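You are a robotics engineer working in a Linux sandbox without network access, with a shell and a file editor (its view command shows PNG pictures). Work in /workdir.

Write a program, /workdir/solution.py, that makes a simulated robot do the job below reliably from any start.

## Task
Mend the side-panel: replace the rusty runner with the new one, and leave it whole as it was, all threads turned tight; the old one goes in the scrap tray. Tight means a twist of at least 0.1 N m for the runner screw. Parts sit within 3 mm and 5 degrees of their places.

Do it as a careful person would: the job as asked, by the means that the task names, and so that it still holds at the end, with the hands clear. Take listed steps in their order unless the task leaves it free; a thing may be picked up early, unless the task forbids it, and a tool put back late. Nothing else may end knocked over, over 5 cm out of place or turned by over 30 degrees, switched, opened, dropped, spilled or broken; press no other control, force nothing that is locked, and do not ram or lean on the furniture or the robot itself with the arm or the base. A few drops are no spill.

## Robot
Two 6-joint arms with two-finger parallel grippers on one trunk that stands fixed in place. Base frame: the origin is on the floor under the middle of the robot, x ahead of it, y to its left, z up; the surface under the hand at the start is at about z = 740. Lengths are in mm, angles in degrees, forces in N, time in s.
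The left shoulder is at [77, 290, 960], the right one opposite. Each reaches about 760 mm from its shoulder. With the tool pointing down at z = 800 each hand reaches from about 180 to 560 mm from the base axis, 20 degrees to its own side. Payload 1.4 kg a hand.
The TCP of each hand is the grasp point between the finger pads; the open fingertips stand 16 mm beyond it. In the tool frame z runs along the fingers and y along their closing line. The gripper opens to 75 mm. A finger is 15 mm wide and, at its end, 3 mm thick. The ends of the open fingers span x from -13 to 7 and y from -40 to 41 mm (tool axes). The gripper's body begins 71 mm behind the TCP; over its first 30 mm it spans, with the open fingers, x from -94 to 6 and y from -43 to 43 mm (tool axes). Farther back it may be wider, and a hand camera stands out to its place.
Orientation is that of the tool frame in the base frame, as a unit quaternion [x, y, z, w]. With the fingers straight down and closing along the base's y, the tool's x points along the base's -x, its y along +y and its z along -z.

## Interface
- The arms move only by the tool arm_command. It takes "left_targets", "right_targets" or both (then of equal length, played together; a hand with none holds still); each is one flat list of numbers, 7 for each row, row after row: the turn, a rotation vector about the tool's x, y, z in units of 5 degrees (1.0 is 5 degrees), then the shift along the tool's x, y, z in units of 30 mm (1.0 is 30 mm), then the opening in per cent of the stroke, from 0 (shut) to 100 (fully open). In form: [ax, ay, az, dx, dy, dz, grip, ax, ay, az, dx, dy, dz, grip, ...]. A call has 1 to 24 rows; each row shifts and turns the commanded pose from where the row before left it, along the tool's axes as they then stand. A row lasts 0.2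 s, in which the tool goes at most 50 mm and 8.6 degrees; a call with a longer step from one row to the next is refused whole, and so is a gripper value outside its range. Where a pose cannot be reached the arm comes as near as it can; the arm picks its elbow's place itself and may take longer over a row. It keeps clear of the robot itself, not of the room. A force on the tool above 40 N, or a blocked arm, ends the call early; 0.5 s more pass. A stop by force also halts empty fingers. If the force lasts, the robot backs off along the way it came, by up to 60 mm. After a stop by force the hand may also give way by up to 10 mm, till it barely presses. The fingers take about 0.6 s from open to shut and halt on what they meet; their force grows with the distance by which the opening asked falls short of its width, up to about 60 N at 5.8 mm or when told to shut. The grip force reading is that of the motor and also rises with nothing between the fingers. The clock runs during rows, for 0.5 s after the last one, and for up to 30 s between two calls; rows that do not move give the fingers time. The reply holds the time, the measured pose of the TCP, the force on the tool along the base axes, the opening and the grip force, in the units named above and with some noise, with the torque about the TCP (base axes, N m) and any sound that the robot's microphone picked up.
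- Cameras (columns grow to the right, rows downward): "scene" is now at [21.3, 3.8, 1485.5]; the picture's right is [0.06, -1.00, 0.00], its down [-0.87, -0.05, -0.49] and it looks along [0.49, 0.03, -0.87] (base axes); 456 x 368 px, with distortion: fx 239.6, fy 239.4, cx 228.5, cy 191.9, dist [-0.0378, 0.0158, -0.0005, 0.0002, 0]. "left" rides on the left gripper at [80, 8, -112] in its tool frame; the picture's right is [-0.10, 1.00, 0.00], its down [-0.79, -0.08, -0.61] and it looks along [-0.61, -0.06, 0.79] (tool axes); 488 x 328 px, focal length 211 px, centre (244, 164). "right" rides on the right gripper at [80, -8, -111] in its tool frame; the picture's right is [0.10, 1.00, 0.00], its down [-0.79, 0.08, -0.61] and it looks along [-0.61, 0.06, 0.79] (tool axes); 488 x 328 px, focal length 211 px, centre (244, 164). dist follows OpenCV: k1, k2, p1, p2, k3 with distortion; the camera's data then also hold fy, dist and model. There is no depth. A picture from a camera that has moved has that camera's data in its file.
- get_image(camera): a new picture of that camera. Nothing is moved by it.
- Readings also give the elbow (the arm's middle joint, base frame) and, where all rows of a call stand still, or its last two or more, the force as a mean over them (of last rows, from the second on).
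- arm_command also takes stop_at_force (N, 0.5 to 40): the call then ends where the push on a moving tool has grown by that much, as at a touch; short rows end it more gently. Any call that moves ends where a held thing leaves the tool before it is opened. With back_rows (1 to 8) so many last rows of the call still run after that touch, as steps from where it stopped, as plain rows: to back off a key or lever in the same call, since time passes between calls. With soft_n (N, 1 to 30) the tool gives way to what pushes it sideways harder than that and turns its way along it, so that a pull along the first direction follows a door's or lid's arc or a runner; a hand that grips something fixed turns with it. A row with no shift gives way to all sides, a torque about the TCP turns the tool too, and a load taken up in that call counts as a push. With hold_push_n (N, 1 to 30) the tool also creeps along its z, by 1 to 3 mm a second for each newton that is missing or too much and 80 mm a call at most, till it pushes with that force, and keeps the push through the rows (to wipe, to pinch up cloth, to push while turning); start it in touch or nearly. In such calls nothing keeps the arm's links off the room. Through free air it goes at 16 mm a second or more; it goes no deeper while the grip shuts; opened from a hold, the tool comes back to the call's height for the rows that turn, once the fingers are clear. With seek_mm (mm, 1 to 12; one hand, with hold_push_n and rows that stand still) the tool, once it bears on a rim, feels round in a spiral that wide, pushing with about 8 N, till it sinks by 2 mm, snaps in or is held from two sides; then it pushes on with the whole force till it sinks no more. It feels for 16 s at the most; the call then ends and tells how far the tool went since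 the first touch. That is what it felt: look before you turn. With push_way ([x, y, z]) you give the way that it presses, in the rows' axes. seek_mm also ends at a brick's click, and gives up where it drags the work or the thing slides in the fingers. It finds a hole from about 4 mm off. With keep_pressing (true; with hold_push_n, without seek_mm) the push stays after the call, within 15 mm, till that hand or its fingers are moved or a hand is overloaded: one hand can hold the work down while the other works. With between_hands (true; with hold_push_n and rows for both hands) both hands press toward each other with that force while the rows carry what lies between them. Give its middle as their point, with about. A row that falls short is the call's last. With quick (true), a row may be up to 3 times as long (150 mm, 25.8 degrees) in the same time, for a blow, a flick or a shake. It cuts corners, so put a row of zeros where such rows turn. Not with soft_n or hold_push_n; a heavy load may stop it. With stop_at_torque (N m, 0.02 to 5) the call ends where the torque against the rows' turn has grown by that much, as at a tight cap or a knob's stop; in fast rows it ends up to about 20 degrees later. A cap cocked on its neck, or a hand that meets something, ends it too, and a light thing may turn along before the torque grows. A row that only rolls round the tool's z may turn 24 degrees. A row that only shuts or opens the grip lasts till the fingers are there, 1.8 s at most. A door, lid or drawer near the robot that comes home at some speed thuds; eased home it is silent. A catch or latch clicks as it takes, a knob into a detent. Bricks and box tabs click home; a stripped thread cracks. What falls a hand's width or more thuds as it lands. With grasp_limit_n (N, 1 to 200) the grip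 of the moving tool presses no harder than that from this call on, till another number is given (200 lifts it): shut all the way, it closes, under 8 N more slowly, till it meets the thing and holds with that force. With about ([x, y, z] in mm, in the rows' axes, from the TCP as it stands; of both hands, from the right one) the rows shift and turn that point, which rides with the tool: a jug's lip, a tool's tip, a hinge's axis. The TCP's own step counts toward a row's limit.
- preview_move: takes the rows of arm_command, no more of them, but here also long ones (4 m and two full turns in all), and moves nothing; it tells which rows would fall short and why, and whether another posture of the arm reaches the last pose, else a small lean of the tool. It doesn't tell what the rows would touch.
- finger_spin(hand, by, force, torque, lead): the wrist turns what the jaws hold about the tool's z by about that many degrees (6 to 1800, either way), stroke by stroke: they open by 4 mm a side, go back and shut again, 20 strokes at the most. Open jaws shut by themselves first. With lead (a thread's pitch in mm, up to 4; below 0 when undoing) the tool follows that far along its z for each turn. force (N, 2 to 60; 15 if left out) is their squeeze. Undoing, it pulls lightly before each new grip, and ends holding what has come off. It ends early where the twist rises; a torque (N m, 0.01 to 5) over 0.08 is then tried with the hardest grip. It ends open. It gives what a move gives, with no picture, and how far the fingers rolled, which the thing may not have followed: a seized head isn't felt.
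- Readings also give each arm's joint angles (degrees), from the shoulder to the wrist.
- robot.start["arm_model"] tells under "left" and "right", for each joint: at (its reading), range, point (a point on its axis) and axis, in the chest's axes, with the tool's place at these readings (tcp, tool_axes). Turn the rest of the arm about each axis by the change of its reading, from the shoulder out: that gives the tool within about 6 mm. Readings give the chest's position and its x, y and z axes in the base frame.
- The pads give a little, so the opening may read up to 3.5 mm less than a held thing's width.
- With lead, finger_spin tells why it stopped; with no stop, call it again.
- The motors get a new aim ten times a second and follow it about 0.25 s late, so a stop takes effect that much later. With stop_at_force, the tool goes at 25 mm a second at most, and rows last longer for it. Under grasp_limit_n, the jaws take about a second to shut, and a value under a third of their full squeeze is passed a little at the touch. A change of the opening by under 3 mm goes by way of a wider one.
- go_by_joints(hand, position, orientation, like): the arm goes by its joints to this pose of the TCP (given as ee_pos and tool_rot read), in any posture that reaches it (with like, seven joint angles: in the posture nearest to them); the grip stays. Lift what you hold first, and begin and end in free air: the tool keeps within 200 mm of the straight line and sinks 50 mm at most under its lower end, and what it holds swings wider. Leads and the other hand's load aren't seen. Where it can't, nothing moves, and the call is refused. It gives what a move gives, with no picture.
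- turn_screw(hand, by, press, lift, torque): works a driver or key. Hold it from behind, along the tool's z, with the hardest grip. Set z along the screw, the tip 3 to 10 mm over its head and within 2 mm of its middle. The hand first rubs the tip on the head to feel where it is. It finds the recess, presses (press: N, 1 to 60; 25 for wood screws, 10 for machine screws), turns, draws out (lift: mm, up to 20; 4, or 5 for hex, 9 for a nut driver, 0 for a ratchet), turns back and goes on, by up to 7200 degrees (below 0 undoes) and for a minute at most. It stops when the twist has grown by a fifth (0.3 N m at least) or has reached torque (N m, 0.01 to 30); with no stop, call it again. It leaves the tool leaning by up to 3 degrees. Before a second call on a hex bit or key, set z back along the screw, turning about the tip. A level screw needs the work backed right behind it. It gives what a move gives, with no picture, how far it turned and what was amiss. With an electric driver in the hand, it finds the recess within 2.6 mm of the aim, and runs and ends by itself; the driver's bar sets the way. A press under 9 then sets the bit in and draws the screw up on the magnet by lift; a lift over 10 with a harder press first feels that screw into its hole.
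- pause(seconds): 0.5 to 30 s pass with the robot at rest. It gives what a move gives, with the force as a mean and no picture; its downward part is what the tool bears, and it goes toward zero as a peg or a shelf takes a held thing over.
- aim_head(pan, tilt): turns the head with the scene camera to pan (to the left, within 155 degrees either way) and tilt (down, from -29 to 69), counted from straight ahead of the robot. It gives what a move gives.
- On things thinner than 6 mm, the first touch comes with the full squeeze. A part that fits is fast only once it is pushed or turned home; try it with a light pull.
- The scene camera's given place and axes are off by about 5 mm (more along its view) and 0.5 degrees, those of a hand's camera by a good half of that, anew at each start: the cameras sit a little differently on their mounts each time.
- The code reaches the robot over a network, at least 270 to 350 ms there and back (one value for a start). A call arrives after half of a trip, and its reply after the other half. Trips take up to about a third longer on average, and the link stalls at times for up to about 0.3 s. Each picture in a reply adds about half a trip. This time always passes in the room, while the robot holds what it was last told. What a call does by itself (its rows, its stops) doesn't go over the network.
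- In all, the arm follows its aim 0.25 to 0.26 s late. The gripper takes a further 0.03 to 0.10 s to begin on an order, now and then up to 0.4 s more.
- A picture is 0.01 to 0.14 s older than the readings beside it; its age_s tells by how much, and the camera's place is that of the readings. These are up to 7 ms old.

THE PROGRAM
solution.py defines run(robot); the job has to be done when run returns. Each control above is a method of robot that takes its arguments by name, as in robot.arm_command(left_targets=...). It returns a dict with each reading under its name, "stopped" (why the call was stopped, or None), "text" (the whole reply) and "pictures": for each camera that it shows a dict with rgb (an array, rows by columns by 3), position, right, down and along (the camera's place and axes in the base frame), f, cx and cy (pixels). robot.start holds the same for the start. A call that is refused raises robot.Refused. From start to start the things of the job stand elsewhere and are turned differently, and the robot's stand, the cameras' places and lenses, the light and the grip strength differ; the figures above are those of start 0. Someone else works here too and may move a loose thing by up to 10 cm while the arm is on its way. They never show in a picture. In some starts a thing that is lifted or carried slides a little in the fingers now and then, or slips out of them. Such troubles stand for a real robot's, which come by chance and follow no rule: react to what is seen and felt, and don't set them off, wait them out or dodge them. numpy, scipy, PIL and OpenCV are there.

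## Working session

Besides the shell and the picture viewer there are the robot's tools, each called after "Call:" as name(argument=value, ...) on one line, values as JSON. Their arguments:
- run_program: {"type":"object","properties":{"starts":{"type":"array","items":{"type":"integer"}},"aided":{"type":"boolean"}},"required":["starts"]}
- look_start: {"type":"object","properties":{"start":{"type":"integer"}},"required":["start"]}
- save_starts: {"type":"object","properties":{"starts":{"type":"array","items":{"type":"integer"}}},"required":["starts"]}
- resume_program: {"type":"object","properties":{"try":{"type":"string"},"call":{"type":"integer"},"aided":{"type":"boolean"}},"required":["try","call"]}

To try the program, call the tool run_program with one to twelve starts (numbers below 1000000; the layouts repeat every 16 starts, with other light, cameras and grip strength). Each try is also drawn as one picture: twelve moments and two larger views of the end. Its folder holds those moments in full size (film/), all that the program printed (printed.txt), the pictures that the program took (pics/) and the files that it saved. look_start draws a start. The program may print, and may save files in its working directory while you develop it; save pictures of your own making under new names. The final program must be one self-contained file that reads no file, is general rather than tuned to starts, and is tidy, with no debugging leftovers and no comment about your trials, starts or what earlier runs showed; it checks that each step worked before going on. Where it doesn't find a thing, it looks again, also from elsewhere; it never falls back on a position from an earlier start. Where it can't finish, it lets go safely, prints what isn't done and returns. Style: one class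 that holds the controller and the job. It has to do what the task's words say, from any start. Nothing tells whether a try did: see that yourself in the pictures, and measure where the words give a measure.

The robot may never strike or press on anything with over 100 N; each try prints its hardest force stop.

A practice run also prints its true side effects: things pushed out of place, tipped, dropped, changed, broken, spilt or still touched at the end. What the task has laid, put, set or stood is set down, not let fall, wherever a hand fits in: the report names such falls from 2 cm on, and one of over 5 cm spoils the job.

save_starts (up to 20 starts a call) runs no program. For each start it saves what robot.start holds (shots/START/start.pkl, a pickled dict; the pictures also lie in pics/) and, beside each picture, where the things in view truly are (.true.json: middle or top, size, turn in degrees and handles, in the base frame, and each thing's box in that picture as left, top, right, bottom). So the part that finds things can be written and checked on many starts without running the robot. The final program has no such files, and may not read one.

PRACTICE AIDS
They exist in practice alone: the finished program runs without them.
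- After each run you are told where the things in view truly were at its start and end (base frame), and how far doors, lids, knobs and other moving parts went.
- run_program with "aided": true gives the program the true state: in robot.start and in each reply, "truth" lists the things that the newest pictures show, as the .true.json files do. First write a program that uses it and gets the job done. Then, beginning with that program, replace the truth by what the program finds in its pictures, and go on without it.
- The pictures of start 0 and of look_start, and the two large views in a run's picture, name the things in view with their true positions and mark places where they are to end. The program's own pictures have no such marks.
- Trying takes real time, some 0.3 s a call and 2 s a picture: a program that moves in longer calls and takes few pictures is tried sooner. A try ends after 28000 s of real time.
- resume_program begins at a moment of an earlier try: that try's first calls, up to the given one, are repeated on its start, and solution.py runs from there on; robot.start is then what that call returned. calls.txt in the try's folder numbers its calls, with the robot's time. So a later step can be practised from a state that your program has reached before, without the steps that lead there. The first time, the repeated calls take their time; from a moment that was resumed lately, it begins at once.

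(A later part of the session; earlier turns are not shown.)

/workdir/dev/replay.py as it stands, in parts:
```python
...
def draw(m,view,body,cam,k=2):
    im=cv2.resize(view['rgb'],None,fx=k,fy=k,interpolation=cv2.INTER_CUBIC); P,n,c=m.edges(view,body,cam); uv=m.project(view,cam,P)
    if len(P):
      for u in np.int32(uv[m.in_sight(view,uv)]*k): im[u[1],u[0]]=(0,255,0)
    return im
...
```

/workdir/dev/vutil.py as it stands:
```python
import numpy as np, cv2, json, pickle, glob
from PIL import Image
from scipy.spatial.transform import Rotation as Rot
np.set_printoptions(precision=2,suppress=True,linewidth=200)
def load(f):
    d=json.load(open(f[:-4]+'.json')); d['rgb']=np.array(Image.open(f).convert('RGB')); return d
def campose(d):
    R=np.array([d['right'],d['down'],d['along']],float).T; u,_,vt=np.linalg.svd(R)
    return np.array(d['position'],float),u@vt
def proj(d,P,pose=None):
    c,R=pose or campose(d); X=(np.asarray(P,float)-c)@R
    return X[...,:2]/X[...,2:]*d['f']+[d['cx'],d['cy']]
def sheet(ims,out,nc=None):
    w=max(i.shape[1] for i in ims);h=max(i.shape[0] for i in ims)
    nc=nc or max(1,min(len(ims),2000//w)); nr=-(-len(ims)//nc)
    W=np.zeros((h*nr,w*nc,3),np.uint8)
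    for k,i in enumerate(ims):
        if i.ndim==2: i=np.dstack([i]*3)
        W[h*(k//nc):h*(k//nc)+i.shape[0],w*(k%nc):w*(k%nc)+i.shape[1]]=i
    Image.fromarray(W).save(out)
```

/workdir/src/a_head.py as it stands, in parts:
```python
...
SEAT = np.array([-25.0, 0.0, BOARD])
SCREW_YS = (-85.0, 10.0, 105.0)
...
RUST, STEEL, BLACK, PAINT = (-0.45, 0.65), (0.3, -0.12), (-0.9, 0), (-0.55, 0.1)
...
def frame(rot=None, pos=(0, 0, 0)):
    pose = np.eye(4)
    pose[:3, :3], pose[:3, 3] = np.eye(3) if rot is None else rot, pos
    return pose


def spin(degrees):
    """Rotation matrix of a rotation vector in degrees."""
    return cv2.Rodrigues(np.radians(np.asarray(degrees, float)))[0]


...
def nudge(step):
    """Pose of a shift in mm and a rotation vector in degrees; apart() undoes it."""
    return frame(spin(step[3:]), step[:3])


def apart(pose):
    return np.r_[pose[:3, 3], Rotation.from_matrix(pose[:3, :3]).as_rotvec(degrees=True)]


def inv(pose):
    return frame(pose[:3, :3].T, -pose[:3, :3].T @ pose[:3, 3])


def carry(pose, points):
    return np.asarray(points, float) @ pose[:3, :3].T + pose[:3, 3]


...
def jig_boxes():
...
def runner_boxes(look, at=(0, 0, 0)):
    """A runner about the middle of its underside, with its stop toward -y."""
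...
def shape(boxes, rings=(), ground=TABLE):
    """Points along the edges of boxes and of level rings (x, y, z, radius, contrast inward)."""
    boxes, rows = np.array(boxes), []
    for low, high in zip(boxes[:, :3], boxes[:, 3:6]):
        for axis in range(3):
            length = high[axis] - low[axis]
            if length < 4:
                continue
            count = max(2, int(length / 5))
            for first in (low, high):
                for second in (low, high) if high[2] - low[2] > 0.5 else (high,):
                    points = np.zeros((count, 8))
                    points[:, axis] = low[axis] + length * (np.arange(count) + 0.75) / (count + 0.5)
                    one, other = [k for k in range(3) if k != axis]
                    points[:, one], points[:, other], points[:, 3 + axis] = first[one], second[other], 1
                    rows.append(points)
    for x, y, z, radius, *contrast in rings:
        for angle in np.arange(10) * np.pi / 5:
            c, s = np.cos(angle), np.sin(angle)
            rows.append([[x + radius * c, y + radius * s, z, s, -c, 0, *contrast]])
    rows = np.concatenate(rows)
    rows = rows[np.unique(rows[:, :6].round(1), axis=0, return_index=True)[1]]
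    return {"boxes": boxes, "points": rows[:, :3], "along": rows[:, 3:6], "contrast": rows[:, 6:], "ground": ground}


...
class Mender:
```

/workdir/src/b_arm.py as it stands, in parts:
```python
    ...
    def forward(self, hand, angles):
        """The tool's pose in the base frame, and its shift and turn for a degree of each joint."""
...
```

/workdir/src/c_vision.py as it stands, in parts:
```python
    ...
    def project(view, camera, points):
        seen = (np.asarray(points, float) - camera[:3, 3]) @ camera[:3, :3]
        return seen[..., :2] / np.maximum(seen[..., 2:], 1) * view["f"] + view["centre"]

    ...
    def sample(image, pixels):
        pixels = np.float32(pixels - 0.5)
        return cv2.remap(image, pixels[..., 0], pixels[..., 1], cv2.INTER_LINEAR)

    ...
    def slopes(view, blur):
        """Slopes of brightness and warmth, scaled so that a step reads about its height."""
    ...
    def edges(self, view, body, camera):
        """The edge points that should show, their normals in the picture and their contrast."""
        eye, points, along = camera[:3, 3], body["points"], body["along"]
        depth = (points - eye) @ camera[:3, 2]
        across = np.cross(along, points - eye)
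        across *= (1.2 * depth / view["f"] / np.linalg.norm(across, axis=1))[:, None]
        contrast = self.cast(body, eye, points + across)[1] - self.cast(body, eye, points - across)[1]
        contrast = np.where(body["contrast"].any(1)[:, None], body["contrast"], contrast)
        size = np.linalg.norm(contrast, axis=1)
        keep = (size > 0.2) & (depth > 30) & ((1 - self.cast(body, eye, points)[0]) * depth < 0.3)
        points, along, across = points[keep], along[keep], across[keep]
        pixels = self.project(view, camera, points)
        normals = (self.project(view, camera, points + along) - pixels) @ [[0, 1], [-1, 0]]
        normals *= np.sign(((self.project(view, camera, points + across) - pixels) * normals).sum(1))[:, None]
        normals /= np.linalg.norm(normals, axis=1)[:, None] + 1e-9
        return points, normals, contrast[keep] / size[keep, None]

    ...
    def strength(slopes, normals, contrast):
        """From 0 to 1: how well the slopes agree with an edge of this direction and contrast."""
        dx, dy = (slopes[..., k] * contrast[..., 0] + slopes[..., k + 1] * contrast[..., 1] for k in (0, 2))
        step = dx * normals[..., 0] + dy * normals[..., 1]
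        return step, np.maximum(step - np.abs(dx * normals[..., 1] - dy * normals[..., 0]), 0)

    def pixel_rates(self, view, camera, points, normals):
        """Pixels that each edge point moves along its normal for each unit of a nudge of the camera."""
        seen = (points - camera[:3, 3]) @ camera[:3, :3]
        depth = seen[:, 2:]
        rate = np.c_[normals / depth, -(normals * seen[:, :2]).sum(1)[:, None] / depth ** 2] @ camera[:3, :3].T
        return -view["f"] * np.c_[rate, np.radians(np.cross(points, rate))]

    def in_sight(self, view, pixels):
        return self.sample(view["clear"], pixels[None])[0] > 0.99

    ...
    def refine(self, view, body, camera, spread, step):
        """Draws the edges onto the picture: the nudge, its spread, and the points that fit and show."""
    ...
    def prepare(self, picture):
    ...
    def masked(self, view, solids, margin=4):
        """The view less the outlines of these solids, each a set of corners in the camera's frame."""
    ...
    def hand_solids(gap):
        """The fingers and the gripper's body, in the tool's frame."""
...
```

```bash
cd /workdir/dev; cat > an9.py <<'EOF'
from replay import *
from scipy.optimize import least_squares
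m=Mender.__new__(Mender)
def fitmodel(o,h,kind):
    def res(x,full=False):
        R=[]
        for s in o:
            q=s['q']; dq=x[:6].copy(); T0,Jq=m.forward(h,q)
            if kind=='sag':
                reach=np.abs(Jq[2,1:4]); dq[1:4]+=x[12:15]*(Jq[2,1:4]-Jq0[2,1:4])
            T=m.forward(h,q+dq)[0]
            if kind=='cart': T=frame(spin(x[15:18])@T[:3,:3],T[:3,3]+x[12:15])
            if kind=='tool': T=T@nudge(x[12:18])
            if kind=='scale': T[:3,3]=T0[:3,3]+x[12]*(T[:3,3]-T0[:3,3])
            Tm=s['cam']@inv(s['mt']@nudge(x[6:12]))
            R.append(np.r_[(Tm-T)[:3,3],apart(Tm@inv(T))[3:]])
        R=np.array(R)
        return R if full else np.r_[(R*[1,1,1,3,3,3]).ravel(),x[:6]/10,x[6:9]/3,x[9:12]/.4,x[12:]/30]
    Jq0=m.forward(h,o[0]['q'])[1]
    x=least_squares(res,np.zeros(18),loss='soft_l1').x; R=res(x,True)
    return x,R
if __name__=='__main__':
  for st in range(3):
    m.chain,O=pickle.load(open(f'/workdir/view/m_009_start{st}.pkl','rb'))
    for h in HANDS:
        o=[s for s in O if s['h']==h and s['good']>.49*s['n'] and s['prev']!='pause']
        print(st,h,len(o),'mean e',np.median([s['e'] for s in o],0),'mad',1.48*np.median(np.abs([s['e'] for s in o]-np.median([s['e'] for s in o],0)),0))
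        for kind in('plain','sag','cart','scale'):
            x,R=fitmodel(o,h,kind); print('   ',kind,x.round(1),'rms',1.48*np.median(np.abs(R),0),'out',[(o[i]['q'].round().astype(int).tolist(),R[i,:3].round().tolist()) for i in np.flatnonzero(np.linalg.norm(R[:,:3],axis=1)>5)] if kind=='cart' else '')
EOF
python3 an9.py
```

```text
0 left 28 mean e [ 0.98 11.6  -8.65  1.03  4.12 -0.86] mad [2.12 3.36 1.94 1.16 0.4  0.32]
    plain [-1.9  2.5 -2.6  3.5 -1.5 -2.3 -0.2  0.3  0.3  0.5 -0.7 -0.3  0.   0.   0.   0.   0.   0. ] rms [1.05 1.61 2.08 0.43 0.32 0.27] out 
    sag [-1.9  3.3 -3.1  3.8 -1.5 -2.3 -0.1 -0.3  0.5  0.4 -0.6 -0.3  0.3 -0.4  0.   0.   0.   0. ] rms [0.83 1.98 1.35 0.45 0.28 0.27] out 
    cart [-0.6  0.4  0.5  3.8 -2.5  0.1  0.7  1.4 -0.4  0.6 -0.  -0.  18.6  2.2 -3.8  0.2 -1.5 -1.2] rms [0.72 1.25 1.08 0.37 0.26 0.26] out []
    scale [-2.3  2.5 -2.3  3.4 -1.4 -2.6  0.2 -1.   0.7  0.4 -0.8 -0.4  0.8  0.   0.   0.   0.   0. ] rms [0.8  1.92 2.03 0.46 0.37 0.27] out 
0 right 24 mean e [-5.48  9.43  8.05  1.91 -4.92  0.76] mad [2.87 3.61 3.31 0.63 0.42 0.19]
    plain [ 2.2 -2.8  4.6 -6.6  1.2  0.7 -0.1  1.4 -8.3  0.  -0.7 -0.3  0.   0.   0.   0.   0.   0. ] rms [1.52 1.77 3.15 0.43 0.36 0.19] out 
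    sag [ 2.1 -5.5  5.7 -7.1  1.2  0.7  0.1  0.  -6.3  0.3 -0.6 -0.4 -0.7  0.8 -0.4  0.   0.   0. ] rms [1.15 1.21 0.94 0.37 0.37 0.2 ] out 
    cart [ -0.4   1.8  -0.3  -5.6  -0.4  -0.7  -0.1  -0.4  -5.1   0.2  -0.1  -0.1 -22.6   1.7  13.9  -0.6  -1.6   0.3] rms [0.97 0.92 1.02 0.21 0.31 0.24] out [([47, 67, 33, 72, 90, -6], [11.0, 13.0, 16.0])]
    scale [  3.7  -1.2   4.5  -8.5   1.4   2.    0.2   8.  -10.8   0.4  -1.   -0.4   0.5   0.    0.    0.    0.    0. ] rms [1.96 1.01 2.68 0.57 0.36 0.18] out 
1 left 25 mean e [ 0.49  3.8  -2.92 -0.37  1.36  2.16] mad [0.84 2.3  1.2  0.76 0.48 0.27]
    plain [-1.   0.6 -0.3  0.6 -0.6  1.4 -0.6  0.4 -0.2  0.2 -0.2 -0.1  0.   0.   0.   0.   0.   0. ] rms [0.6  1.63 0.95 0.53 0.19 0.22] out 
    sag [-1.   0.6 -0.4  0.6 -0.7  1.4 -0.6 -0.5  0.4  0.1 -0.1 -0.1  0.   0.  -0.2  0.   0.   0. ] rms [0.44 1.37 0.95 0.49 0.21 0.22] out 
    cart [-0.7  0.2  0.5  1.4 -1.2  2.5 -0.1  1.4 -0.7  0.3  0.   0.   7.9 -0.5 -0.8 -0.1 -1.4 -0.7] rms [0.53 0.99 0.95 0.45 0.23 0.3 ] out []
    scale [-0.9  0.6 -0.3  0.6 -0.7  1.5 -0.4  0.6 -0.2  0.2 -0.1 -0.1  1.2  0.   0.   0.   0.   0. ] rms [0.63 1.66 0.99 0.56 0.19 0.22] out 
1 right 16 mean e [-1.36 -3.28 -3.79 -0.93  2.03  0.84] mad [1.69 4.11 1.27 0.81 0.54 0.35]
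    plain [-1.   1.9 -1.6  1.7 -0.9 -1.6  5.7  3.4 -2.6  0.4  0.2 -0.   0.   0.   0.   0.   0.   0. ] rms [1.14 1.17 0.62 0.52 0.25 0.32] out 
    sag [-1.1  1.3 -1.5  1.7 -0.9 -1.7  5.8  2.2 -1.4  0.5  0.1 -0.  -0.1  0.1 -0.2  0.   0.   0. ] rms [0.96 1.04 0.57 0.42 0.23 0.32] out 
    cart [-1.5  1.8 -0.3  1.8 -2.4 -0.1  5.5  1.8 -0.6  0.5 -0.1 -0.3  6.6  3.2  7.4 -0.5 -2.   1.6] rms [0.84 0.88 0.73 0.28 0.24 0.43] out []
    scale [-1.   1.8 -1.6  1.7 -0.9 -1.6  5.7  3.6 -2.6  0.4  0.2 -0.   1.1  0.   0.   0.   0.   0. ] rms [1.11 1.12 0.63 0.51 0.24 0.32] out 
2 left 28 mean e [-1.29  6.32 -3.29  0.31  1.18 -1.15] mad [3.84 3.26 1.67 0.77 0.25 0.36]
    plain [-0.6  0.7 -0.5  0.5 -0.4 -1.7  2.3 -0.6 -3.1  0.4 -0.2 -0.3  0.   0.   0.   0.   0.   0. ] rms [1.02 1.49 1.34 0.37 0.18 0.3 ] out 
    sag [-0.6  0.9 -0.8  0.7 -0.4 -1.7  2.4 -1.6 -2.5  0.4 -0.2 -0.3  0.1 -0.1 -0.2  0.   0.   0. ] rms [0.91 1.38 1.06 0.36 0.21 0.3 ] out 
    cart [-0.6  0.1  0.1  1.9 -1.4 -0.3  3.   1.3 -4.3  0.5  0.  -0.1  8.2 -2.2 -3.9  0.2 -1.7 -1.3] rms [0.64 1.01 0.91 0.24 0.15 0.3 ] out []
    scale [ 1.3  0.6 -2.8  3.  -0.3  0.1  2.7 -1.9 -2.8  0.5  0.1 -0.  -0.3  0.   0.   0.   0.   0. ] rms [0.62 1.54 1.38 0.45 0.18 0.38] out 
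2 right 23 mean e [ 0.03 -9.12 -4.17 -2.83  3.72 -0.82] mad [2.12 4.35 2.13 0.56 0.36 0.33]
    plain [-0.8  3.4 -4.5  5.1  0.6 -0.1  0.4  4.5 -3.1  0.6  0.2  0.2  0.   0.   0.   0.   0.   0. ] rms [2.   2.35 1.7  0.22 0.32 0.29] out 
    sag [-0.8  4.1 -5.3  5.2  0.5 -0.1  0.3  1.7 -1.9  0.5  0.1  0.1  0.2 -0.1 -0.6  0.   0.   0. ] rms [2.43 1.66 1.01 0.25 0.32 0.3 ] out 
    cart [-0.5  1.3 -0.5  4.6 -0.3  1.2 -0.   0.6 -2.6  0.5 -0.1 -0.1 17.5  4.   4.5 -0.2 -1.6  0.8] rms [0.67 1.27 1.15 0.25 0.32 0.31] out [([44, 66, 35, 63, 95, 17], [-6.0, -7.0, -8.0])]
    scale [-1.6  3.6 -4.4  5.   0.7 -0.8 -0.   1.1 -2.8  0.3  0.5  0.3  0.5  0.   0.   0.   0.   0. ] rms [1.82 2.64 1.08 0.21 0.3  0.28] out 
```

```bash
cd /workdir/dev; cat > cal.py <<'EOF'
from replay import *
def matches(m,v,body,cam,reach):
    P,n,c=m.edges(v,body,cam); uv=m.project(v,cam,P); ok=m.in_sight(v,uv); P,n,c,uv=P[ok],n[ok],c[ok],uv[ok]
    off=np.arange(-reach-1,reach+1.1,.5); e=np.arange(len(P))
    rise,fit=m.strength(m.sample(m.slopes(v,.7),uv[:,None]+off[:,None]*n[:,None]),n[:,None],c[:,None])
    pk=(rise[:,2:-2]>=rise[:,1:-3])&(rise[:,2:-2]>rise[:,3:-1]); fit=pk*(fit/(fit+.08))[:,2:-2]
    at=(fit*np.exp(-(off[2:-2]/reach)**2)).argmax(1); ar=at[:,None]+np.arange(5)
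    hump=np.maximum(rise[e[:,None],ar]-.6*rise[e,at+2][:,None],0)+1e-9
    return P,n,uv,(hump*off[ar]).sum(1)/hump.sum(1),fit[e,at]
def calib(m,V,mk,g,names,iters=4):
    for it in range(iters):
        boxes,rings=mk(g); body=shape(boxes,rings); B=np.array(boxes); P0=body['points']; A=body['along']; dP=[]
        for k in names:
            b2,r2=mk({**g,k:g[k]+1}); dB=np.array(b2)-B; d=np.zeros_like(P0); isr=body['contrast'].any(1)
            for i in range(len(B)):
                lo=np.abs(P0-B[i,:3])<1e-6; hi=np.abs(P0-B[i,3:6])<1e-6; ins=((P0>B[i,:3]-1e-6)&(P0<B[i,3:6]+1e-6)).all(1)
                on=ins&((lo|hi).sum(1)>=2)&~isr; d[on]=(lo*dB[i,:3]+hi*dB[i,3:6])[on]
            for r,s in zip(np.array(rings),np.array(r2)):
                on=isr&(np.linalg.norm(P0-r[:3],axis=1)<r[3]+.1); d[on]=(s-r)[:3]+(s-r)[3]*(P0[on]-r[:3])/r[3]
            dP.append(d)
        dP=np.array(dP); idx={tuple(p):i for i,p in enumerate(P0)}; K0=len(names); H=np.eye(K0+3)*2; bb=np.zeros(K0+3); tot=0
        for v in V:
            o=m.refine(v,body,v['cam'],np.diag([20,20,20,5,5,5.])**2,np.zeros(6)); v['cam']=nudge(o[0])@v['cam']; tot+=o[2]/o[3]
            P,n,uv,miss,q=matches(m,v,body,v['cam'],2.5); J=m.pixel_rates(v,v['cam'],P,n); ii=[idx[tuple(p)] for p in P]
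            K=np.c_[-(J[None,:,:3]*dP[:,ii]).sum(2).T,((uv-v['centre'])*n).sum(1)/v['f'],n]
            w=q**2/(1+(miss/(1.2 if it<iters-2 else .8))**2)**2; Ai=np.linalg.inv(J.T@(J*w[:,None])+1e-3*np.eye(6)); M=K.T@(J*w[:,None])
            H+=K.T@(K*w[:,None])-M@Ai@M.T; bb+=K.T@(w*miss)-M@Ai@(J.T@(w*miss))
        full=np.linalg.solve(H,bb); dx=np.linalg.solve(H[:K0,:K0],bb[:K0])
        for k,x in zip(names,dx): g[k]+=1.3*x
        print(it,round(tot/len(V),3),'intr',full[K0:])
    print({k:round(float(g[k]),2) for k in names})
def mk(g):
    p=type('P',(),g); at=(-25,0,27)
    B=[box(-p.jx,p.jx,-p.jy,p.jy,p.tz,p.jb,PINE),box(-63,63,-150,150,p.jb,27,OAK),box(p.rail,63,-150,150,27,p.rz,RAIL),box(p.s0,p.s1,p.s2,p.s3,p.tz,p.sz,RAIL),box(-25-p.mw,-25+p.mw,p.m0,p.m1,27,27.1,PAINT)]
    for e in(-1,1):
        B.append(box(-p.jx,p.jx,150*e,p.jy*e,p.jb,p.jz,PINE)); B+=[box(63*s,p.jx*s,p.jn*e,150*e,p.jb,p.jz,PINE) for s in(-1,1)]
    B+=[box(-p.rw,p.rw,-p.rl,p.rl,0,p.fl,RUST,at),box(-p.kw,p.kw,p.k0,p.k1,p.fl,p.kz,BLACK,at)]
    B+=[box(-p.sw,p.sw,y-h,y+h,p.fl,p.fl+.1,PAINT,at) for y,h in((p.y0,p.h0),(p.y1,p.h1),(p.y2,p.h0))]
    for s in(-1,1): B+=[box(p.ri*s,p.rw*s,-p.rl,p.rl,p.fl,p.rt,RUST,at),box(p.bi*s,p.ri*s,p.b0,p.b1,p.bl,p.bh,SHINE,at)]
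    R=[(-25,y,p.hz,p.hr,.3,-.5) for y in SCREW_YS]+[(p.hx+k*p.hd,p.hy,p.sz,p.r,-1,-.3) for k in(-1,0,1)]
    return B,R
if __name__=='__main__':
    m=Mender.__new__(Mender); V=[]
    for st in range(3):
        for s in pickle.load(open(f'/workdir/view/m_009_start{st}.pkl','rb'))[1]:
            if s['good']>.49*s['n'] and s['prev']!='pause':
                v=m.prepare(dict(rgb=s['rgb'],f=211.3,cx=244,cy=164,right=[1,0,0],down=[0,1,0],along=[0,0,1],position=[0,0,0]))
                v=m.masked(v,[carry(inv(s['mt']),x) for x in m.hand_solids(s['gap'])]); v['cam']=inv(s['J'])@s['cam']; V.append(v)
    g=dict(jx=85,jy=172,tz=0,jb=9,rail=33,rz=43,s0=-62,s1=62,s2=206,s3=242,sz=18,mw=12,m0=-139,m1=-129,jz=20,jn=110,rw=22.5,rl=125,fl=1.5,kw=16,k0=-122,k1=-108,kz=12,sw=2.3,y0=55,h0=7,y1=-22,h1=3.3,y2=-50,ri=21,rt=12.5,bi=18.5,b0=28,b1=96,bl=7,bh=9.5,hz=31.5,hr=5.3,hx=0,hd=34,hy=224,r=2.5)
    calib(m,V,mk,g,list(g),6)
EOF
python3 cal.py
```

```text
0 0.551 intr [-0.24  0.02 -0.28]
1 0.628 intr [-0.49  0.09 -0.29]
2 0.639 intr [-0.83  0.08 -0.64]
3 0.637 intr [-0.45  0.09 -0.68]
4 0.633 intr [-0.38  0.08 -0.55]
5 0.634 intr [-0.37  0.08 -0.55]
{'jx': 85.02, 'jy': 172.08, 'tz': -0.36, 'jb': 7.99, 'rail': 32.93, 'rz': 41.28, 's0': -61.94, 's1': 61.89, 's2': 206.86, 's3': 243.44, 'sz': 18.23, 'mw': 11.32, 'm0': -138.76, 'm1': -129.21, 'jz': 19.31, 'jn': 109.92, 'rw': 22.22, 'rl': 124.91, 'fl': -3.25, 'kw': 13.38, 'k0': -123.55, 'k1': -108.52, 'kz': 9.37, 'sw': 2.16, 'y0': 54.87, 'h0': 7.03, 'y1': -22.16, 'h1': 3.6, 'y2': -50.0, 'ri': 21.26, 'rt': 10.09, 'bi': 17.11, 'b0': 26.44, 'b1': 95.61, 'bl': 8.44, 'bh': 8.91, 'hz': 27.01, 'hr': 5.28, 'hx': -0.18, 'hd': 33.93, 'hy': 224.05, 'r': -0.78}
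```

```bash
cd /workdir/dev; sed -i 's/z, s, -c, 0, \*contrast/z, -s, c, 0, *contrast/' ../src/a_head.py; sed -i 's/g\[k\]+=1.3\*x/g[k]+=x/; s/np.eye(K0+3)\*2/np.eye(K0+3)*20/' cal.py; python3 cal.py; cat > an10.py <<'EOF'
from cal import *
m=Mender.__new__(Mender); O=pickle.load(open(f'/workdir/view/m_009_start0.pkl','rb'))[1]; ims=[]
for i in(5,7,12,20,40,44):
    s=O[i]; v=m.prepare(dict(rgb=s['rgb'],f=211.3,cx=244,cy=164,right=[1,0,0],down=[0,1,0],along=[0,0,1],position=[0,0,0])); cam=inv(s['J'])@s['cam']
    body=shape(jig_boxes()+runner_boxes(RUST,SEAT),[(-25,y,31.5,5.3,.3,-.5) for y in SCREW_YS]); im=draw(m,v,body,cam,5)
    c=np.int32(m.project(v,cam,[-25,-95 if i<35 else 95,28])*5); im=cv2.copyMakeBorder(im,300,300,330,330,0); ims.append(im[max(0,c[1]):c[1]+600,max(0,c[0]):c[0]+660])
sheet([i for i in ims if i.size],'/workdir/view/a.png')
EOF
python3 an10.py
```

```text
0 0.584 intr [-0.13 -0.03 -0.07]
1 0.658 intr [-0.23 -0.02 -0.06]
2 0.659 intr [-0.26  0.02 -0.07]
3 0.67 intr [-0.29 -0.01 -0.13]
4 0.67 intr [-0.12 -0.02 -0.16]
5 0.671 intr [-0.11 -0.01 -0.16]
{'jx': 84.99, 'jy': 172.02, 'tz': -0.4, 'jb': 7.93, 'rail': 32.89, 'rz': 41.22, 's0': -61.9, 's1': 61.81, 's2': 206.71, 's3': 243.19, 'sz': 18.19, 'mw': 11.43, 'm0': -138.72, 'm1': -129.25, 'jz': 19.26, 'jn': 109.92, 'rw': 22.3, 'rl': 124.81, 'fl': -1.17, 'kw': 13.44, 'k0': -123.41, 'k1': -108.49, 'kz': 9.38, 'sw': 2.17, 'y0': 54.98, 'h0': 7.35, 'y1': -22.14, 'h1': 3.72, 'y2': -50.04, 'ri': 20.99, 'rt': 10.3, 'bi': 17.17, 'b0': 28.0, 'b1': 96.0, 'bl': 8.65, 'bh': 8.87, 'hz': 30.37, 'hr': 5.3, 'hx': 0.02, 'hd': 34.9, 'hy': 224.92, 'r': 2.59}
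```

View /workdir/view/a.png

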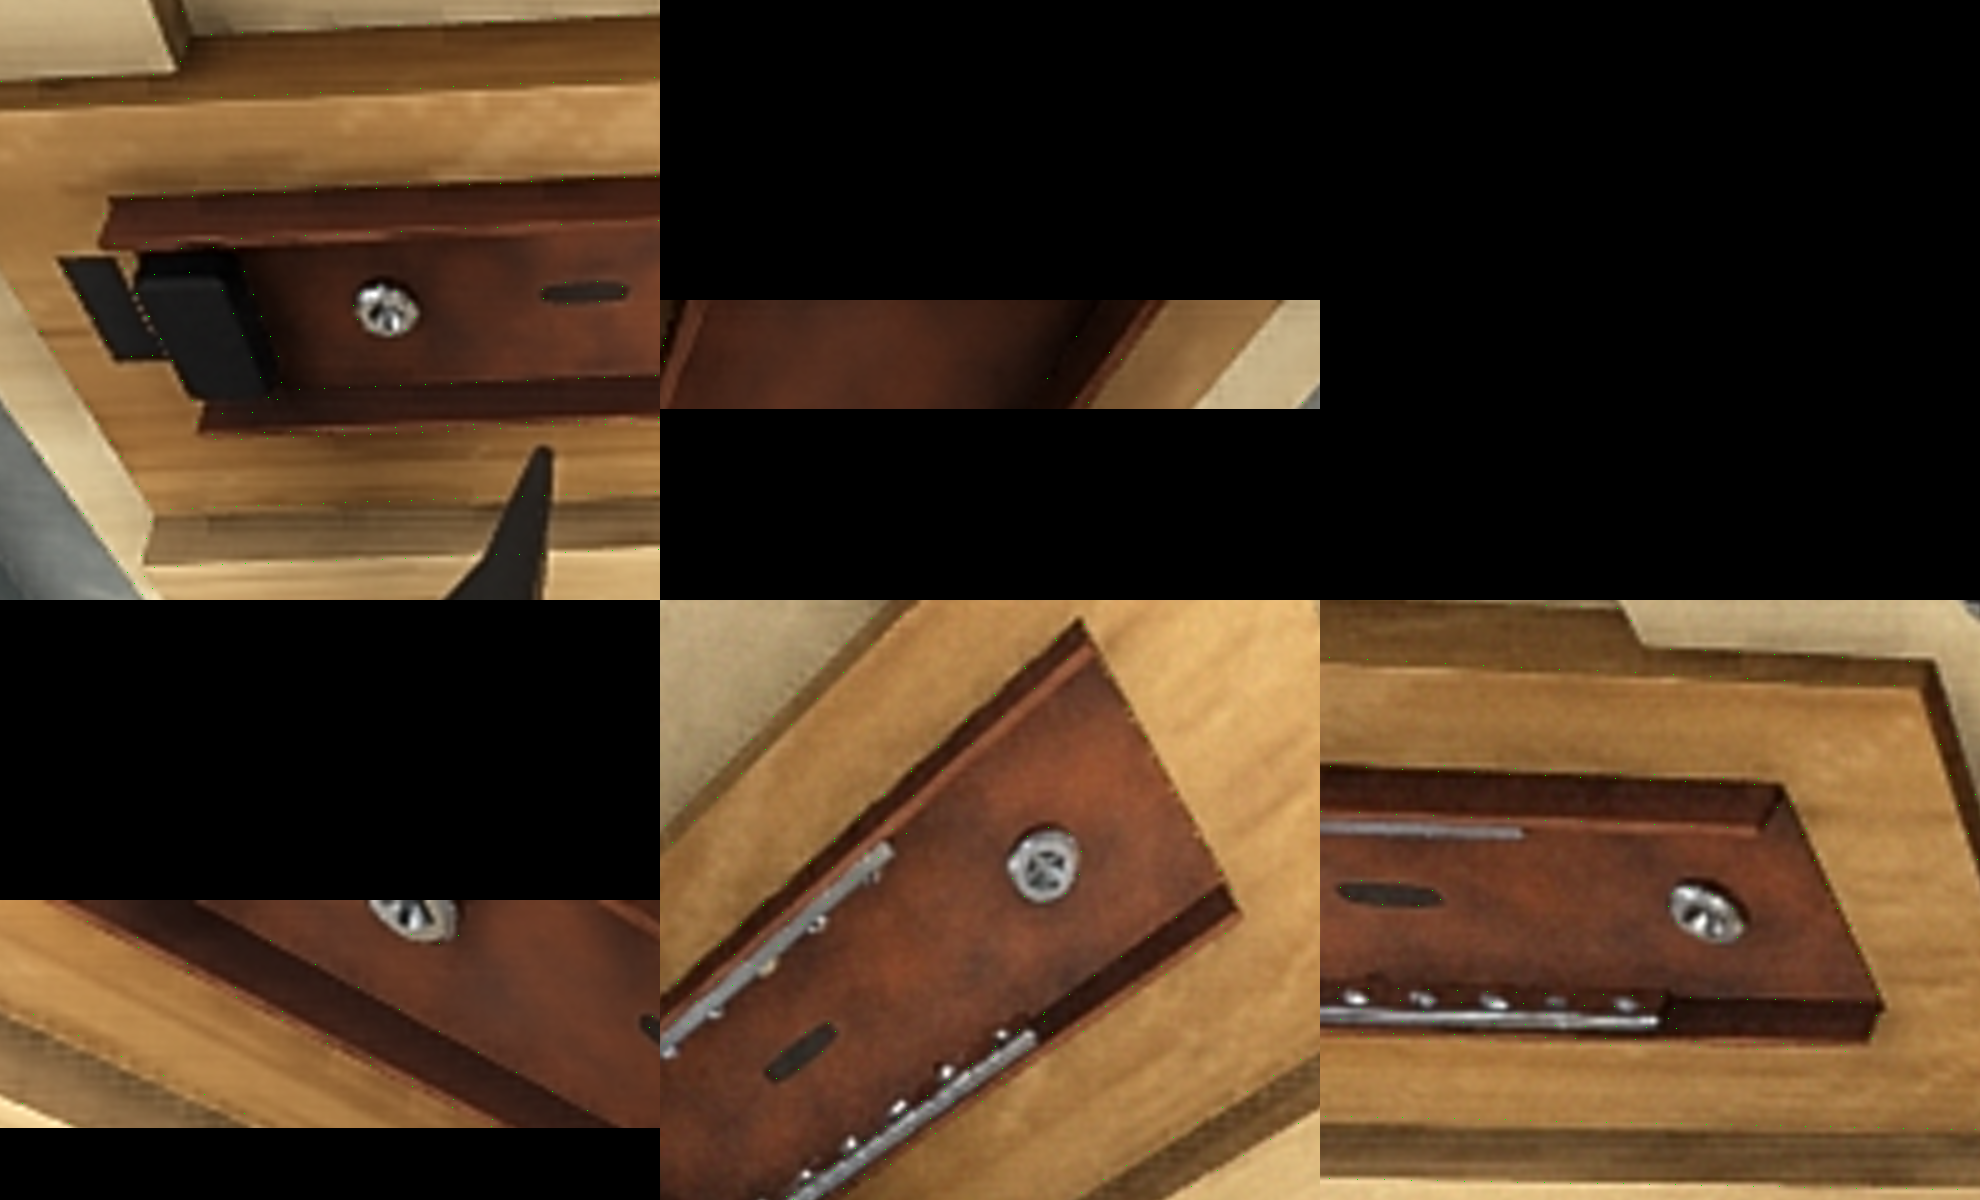

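```bash
cd /workdir/dev; python3 - <<'EOF'
s=open('cal.py').read()
s=s.replace("at=(-25,0,27)","at=(p.rx,0,0)").replace("box(-63,63,-150,150,p.jb,27,OAK),box(p.rail,63,-150,150,27,p.rz,RAIL)","box(-p.px,p.px,-p.py,p.py,p.jb,p.pz,OAK),box(p.rail,p.px,-p.py,p.py,p.pz,p.rz,RAIL)")
s=s.replace("p.m0,p.m1,27,27.1,PAINT","p.m0,p.m1,p.pz,p.pz+.1,PAINT").replace("150*e","p.py*e").replace("63*s","p.px*s").replace("p.rl,0,p.fl","p.rl,p.pz,p.fl").replace("[(-25,y,p.hz","[(p.rx,y,p.hz")
s=s.replace("fl=1.5","fl=28.5").replace("kz=12,","kz=38,").replace("kw=16","kw=14").replace("rt=12.5","rt=39").replace("bl=7,bh=9.5","bl=35,bh=37").replace("hd=34,hy=224","hd=35,hy=225").replace("g=dict(","g=dict(px=63,py=150,pz=27,rx=-25,").replace("calib(m,V,mk,g,list(g),6)","calib(m,V,mk,g,[k for k in g if k not in('tz','bl')],8)")
open('cal.py','w').write(s)
EOF
python3 cal.py
```

```text
0 0.595 intr [-0.09 -0.05  0.24]
1 0.664 intr [-0.19 -0.04  0.21]
2 0.652 intr [-0.17 -0.06  0.3 ]
3 0.67 intr [-0.18 -0.02  0.28]
4 0.659 intr [-0.1  -0.04  0.39]
5 0.666 intr [-0.22 -0.06  0.23]
6 0.663 intr [-0.05 -0.05  0.3 ]
7 0.666 intr [-0.05 -0.03  0.31]
{'px': 63.18, 'py': 149.93, 'pz': 26.63, 'rx': -25.55, 'jx': 85.22, 'jy': 171.83, 'jb': 7.67, 'rail': 32.78, 'rz': 40.73, 's0': -62.26, 's1': 61.4, 's2': 206.25, 's3': 242.73, 'sz': 18.17, 'mw': 11.52, 'm0': -138.62, 'm1': -129.11, 'jz': 19.01, 'jn': 109.75, 'rw': 22.03, 'rl': 124.73, 'fl': 24.85, 'kw': 13.28, 'k0': -123.38, 'k1': -108.33, 'kz': 36.11, 'sw': 2.16, 'y0': 54.99, 'h0': 7.26, 'y1': -22.11, 'h1': 3.67, 'y2': -49.98, 'ri': 21.17, 'rt': 36.97, 'bi': 17.39, 'b0': 28.0, 'b1': 96.0, 'bh': 35.8, 'hz': 30.26, 'hr': 5.28, 'hx': -0.4, 'hd': 34.87, 'hy': 224.5, 'r': 2.58}
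```

```bash
cd /workdir/dev; python3 - <<'EOF'
s=open('cal.py').read()
a=s.index("    B+=[box(-p.rw"); b=s.index("    R=[(p.rx")
s=s[:a]+'''    B+=[box(-p.kw,p.kw,p.k0,p.k1,20,p.kz,BLACK,at),box(-p.ri,p.ri,-p.rl,p.rl,20,max(p.fl,p.pz+.2),RUST,at)]
    B+=[box(-p.sw,p.sw,y-h,y+h,p.zs,p.zs+.1,PAINT,at) for y,h in((p.y0,p.h0),(p.y1,p.h1),(p.y2,p.h0))]
    for s in(-1,1): B+=[box(p.ri*s,p.rw*s,-p.rl,p.rl,p.wb,p.rt,RUST,at),box(p.bi*s,p.ri*s,p.b0,p.b1,p.bl,p.bh,SHINE,at)]
'''+s[b:]
s=s.replace("g=dict(","g=dict(zs=28.6,wb=27,").replace("fl=28.5","fl=27.3").replace("not in('tz','bl')],8","not in('tz','bl','fl','rx')],6")
open('cal.py','w').write(s)
EOF
python3 cal.py
```

```text
0 0.591 intr [-0.2  -0.02  0.1 ]
1 0.664 intr [-0.25 -0.08  0.1 ]
2 0.672 intr [-0.22 -0.07  0.14]
3 0.674 intr [-0.23 -0.08  0.14]
4 0.674 intr [-0.2  -0.07  0.12]
5 0.674 intr [-0.2  -0.06  0.11]
{'zs': 27.53, 'wb': 25.93, 'px': 62.89, 'py': 149.84, 'pz': 26.95, 'jx': 84.91, 'jy': 171.78, 'jb': 7.82, 'rail': 32.8, 'rz': 41.11, 's0': -61.95, 's1': 61.48, 's2': 206.25, 's3': 242.67, 'sz': 18.33, 'mw': 11.42, 'm0': -138.54, 'm1': -129.15, 'jz': 19.21, 'jn': 109.77, 'rw': 21.97, 'rl': 125.16, 'kw': 13.32, 'k0': -123.31, 'k1': -108.29, 'kz': 36.27, 'sw': 2.08, 'y0': 54.96, 'h0': 7.09, 'y1': -21.99, 'h1': 3.62, 'y2': -49.75, 'ri': 20.74, 'rt': 37.07, 'bi': 17.46, 'b0': 28.0, 'b1': 96.0, 'bh': 35.88, 'hz': 30.27, 'hr': 5.29, 'hx': -0.18, 'hd': 34.81, 'hy': 224.46, 'r': 2.58}
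```

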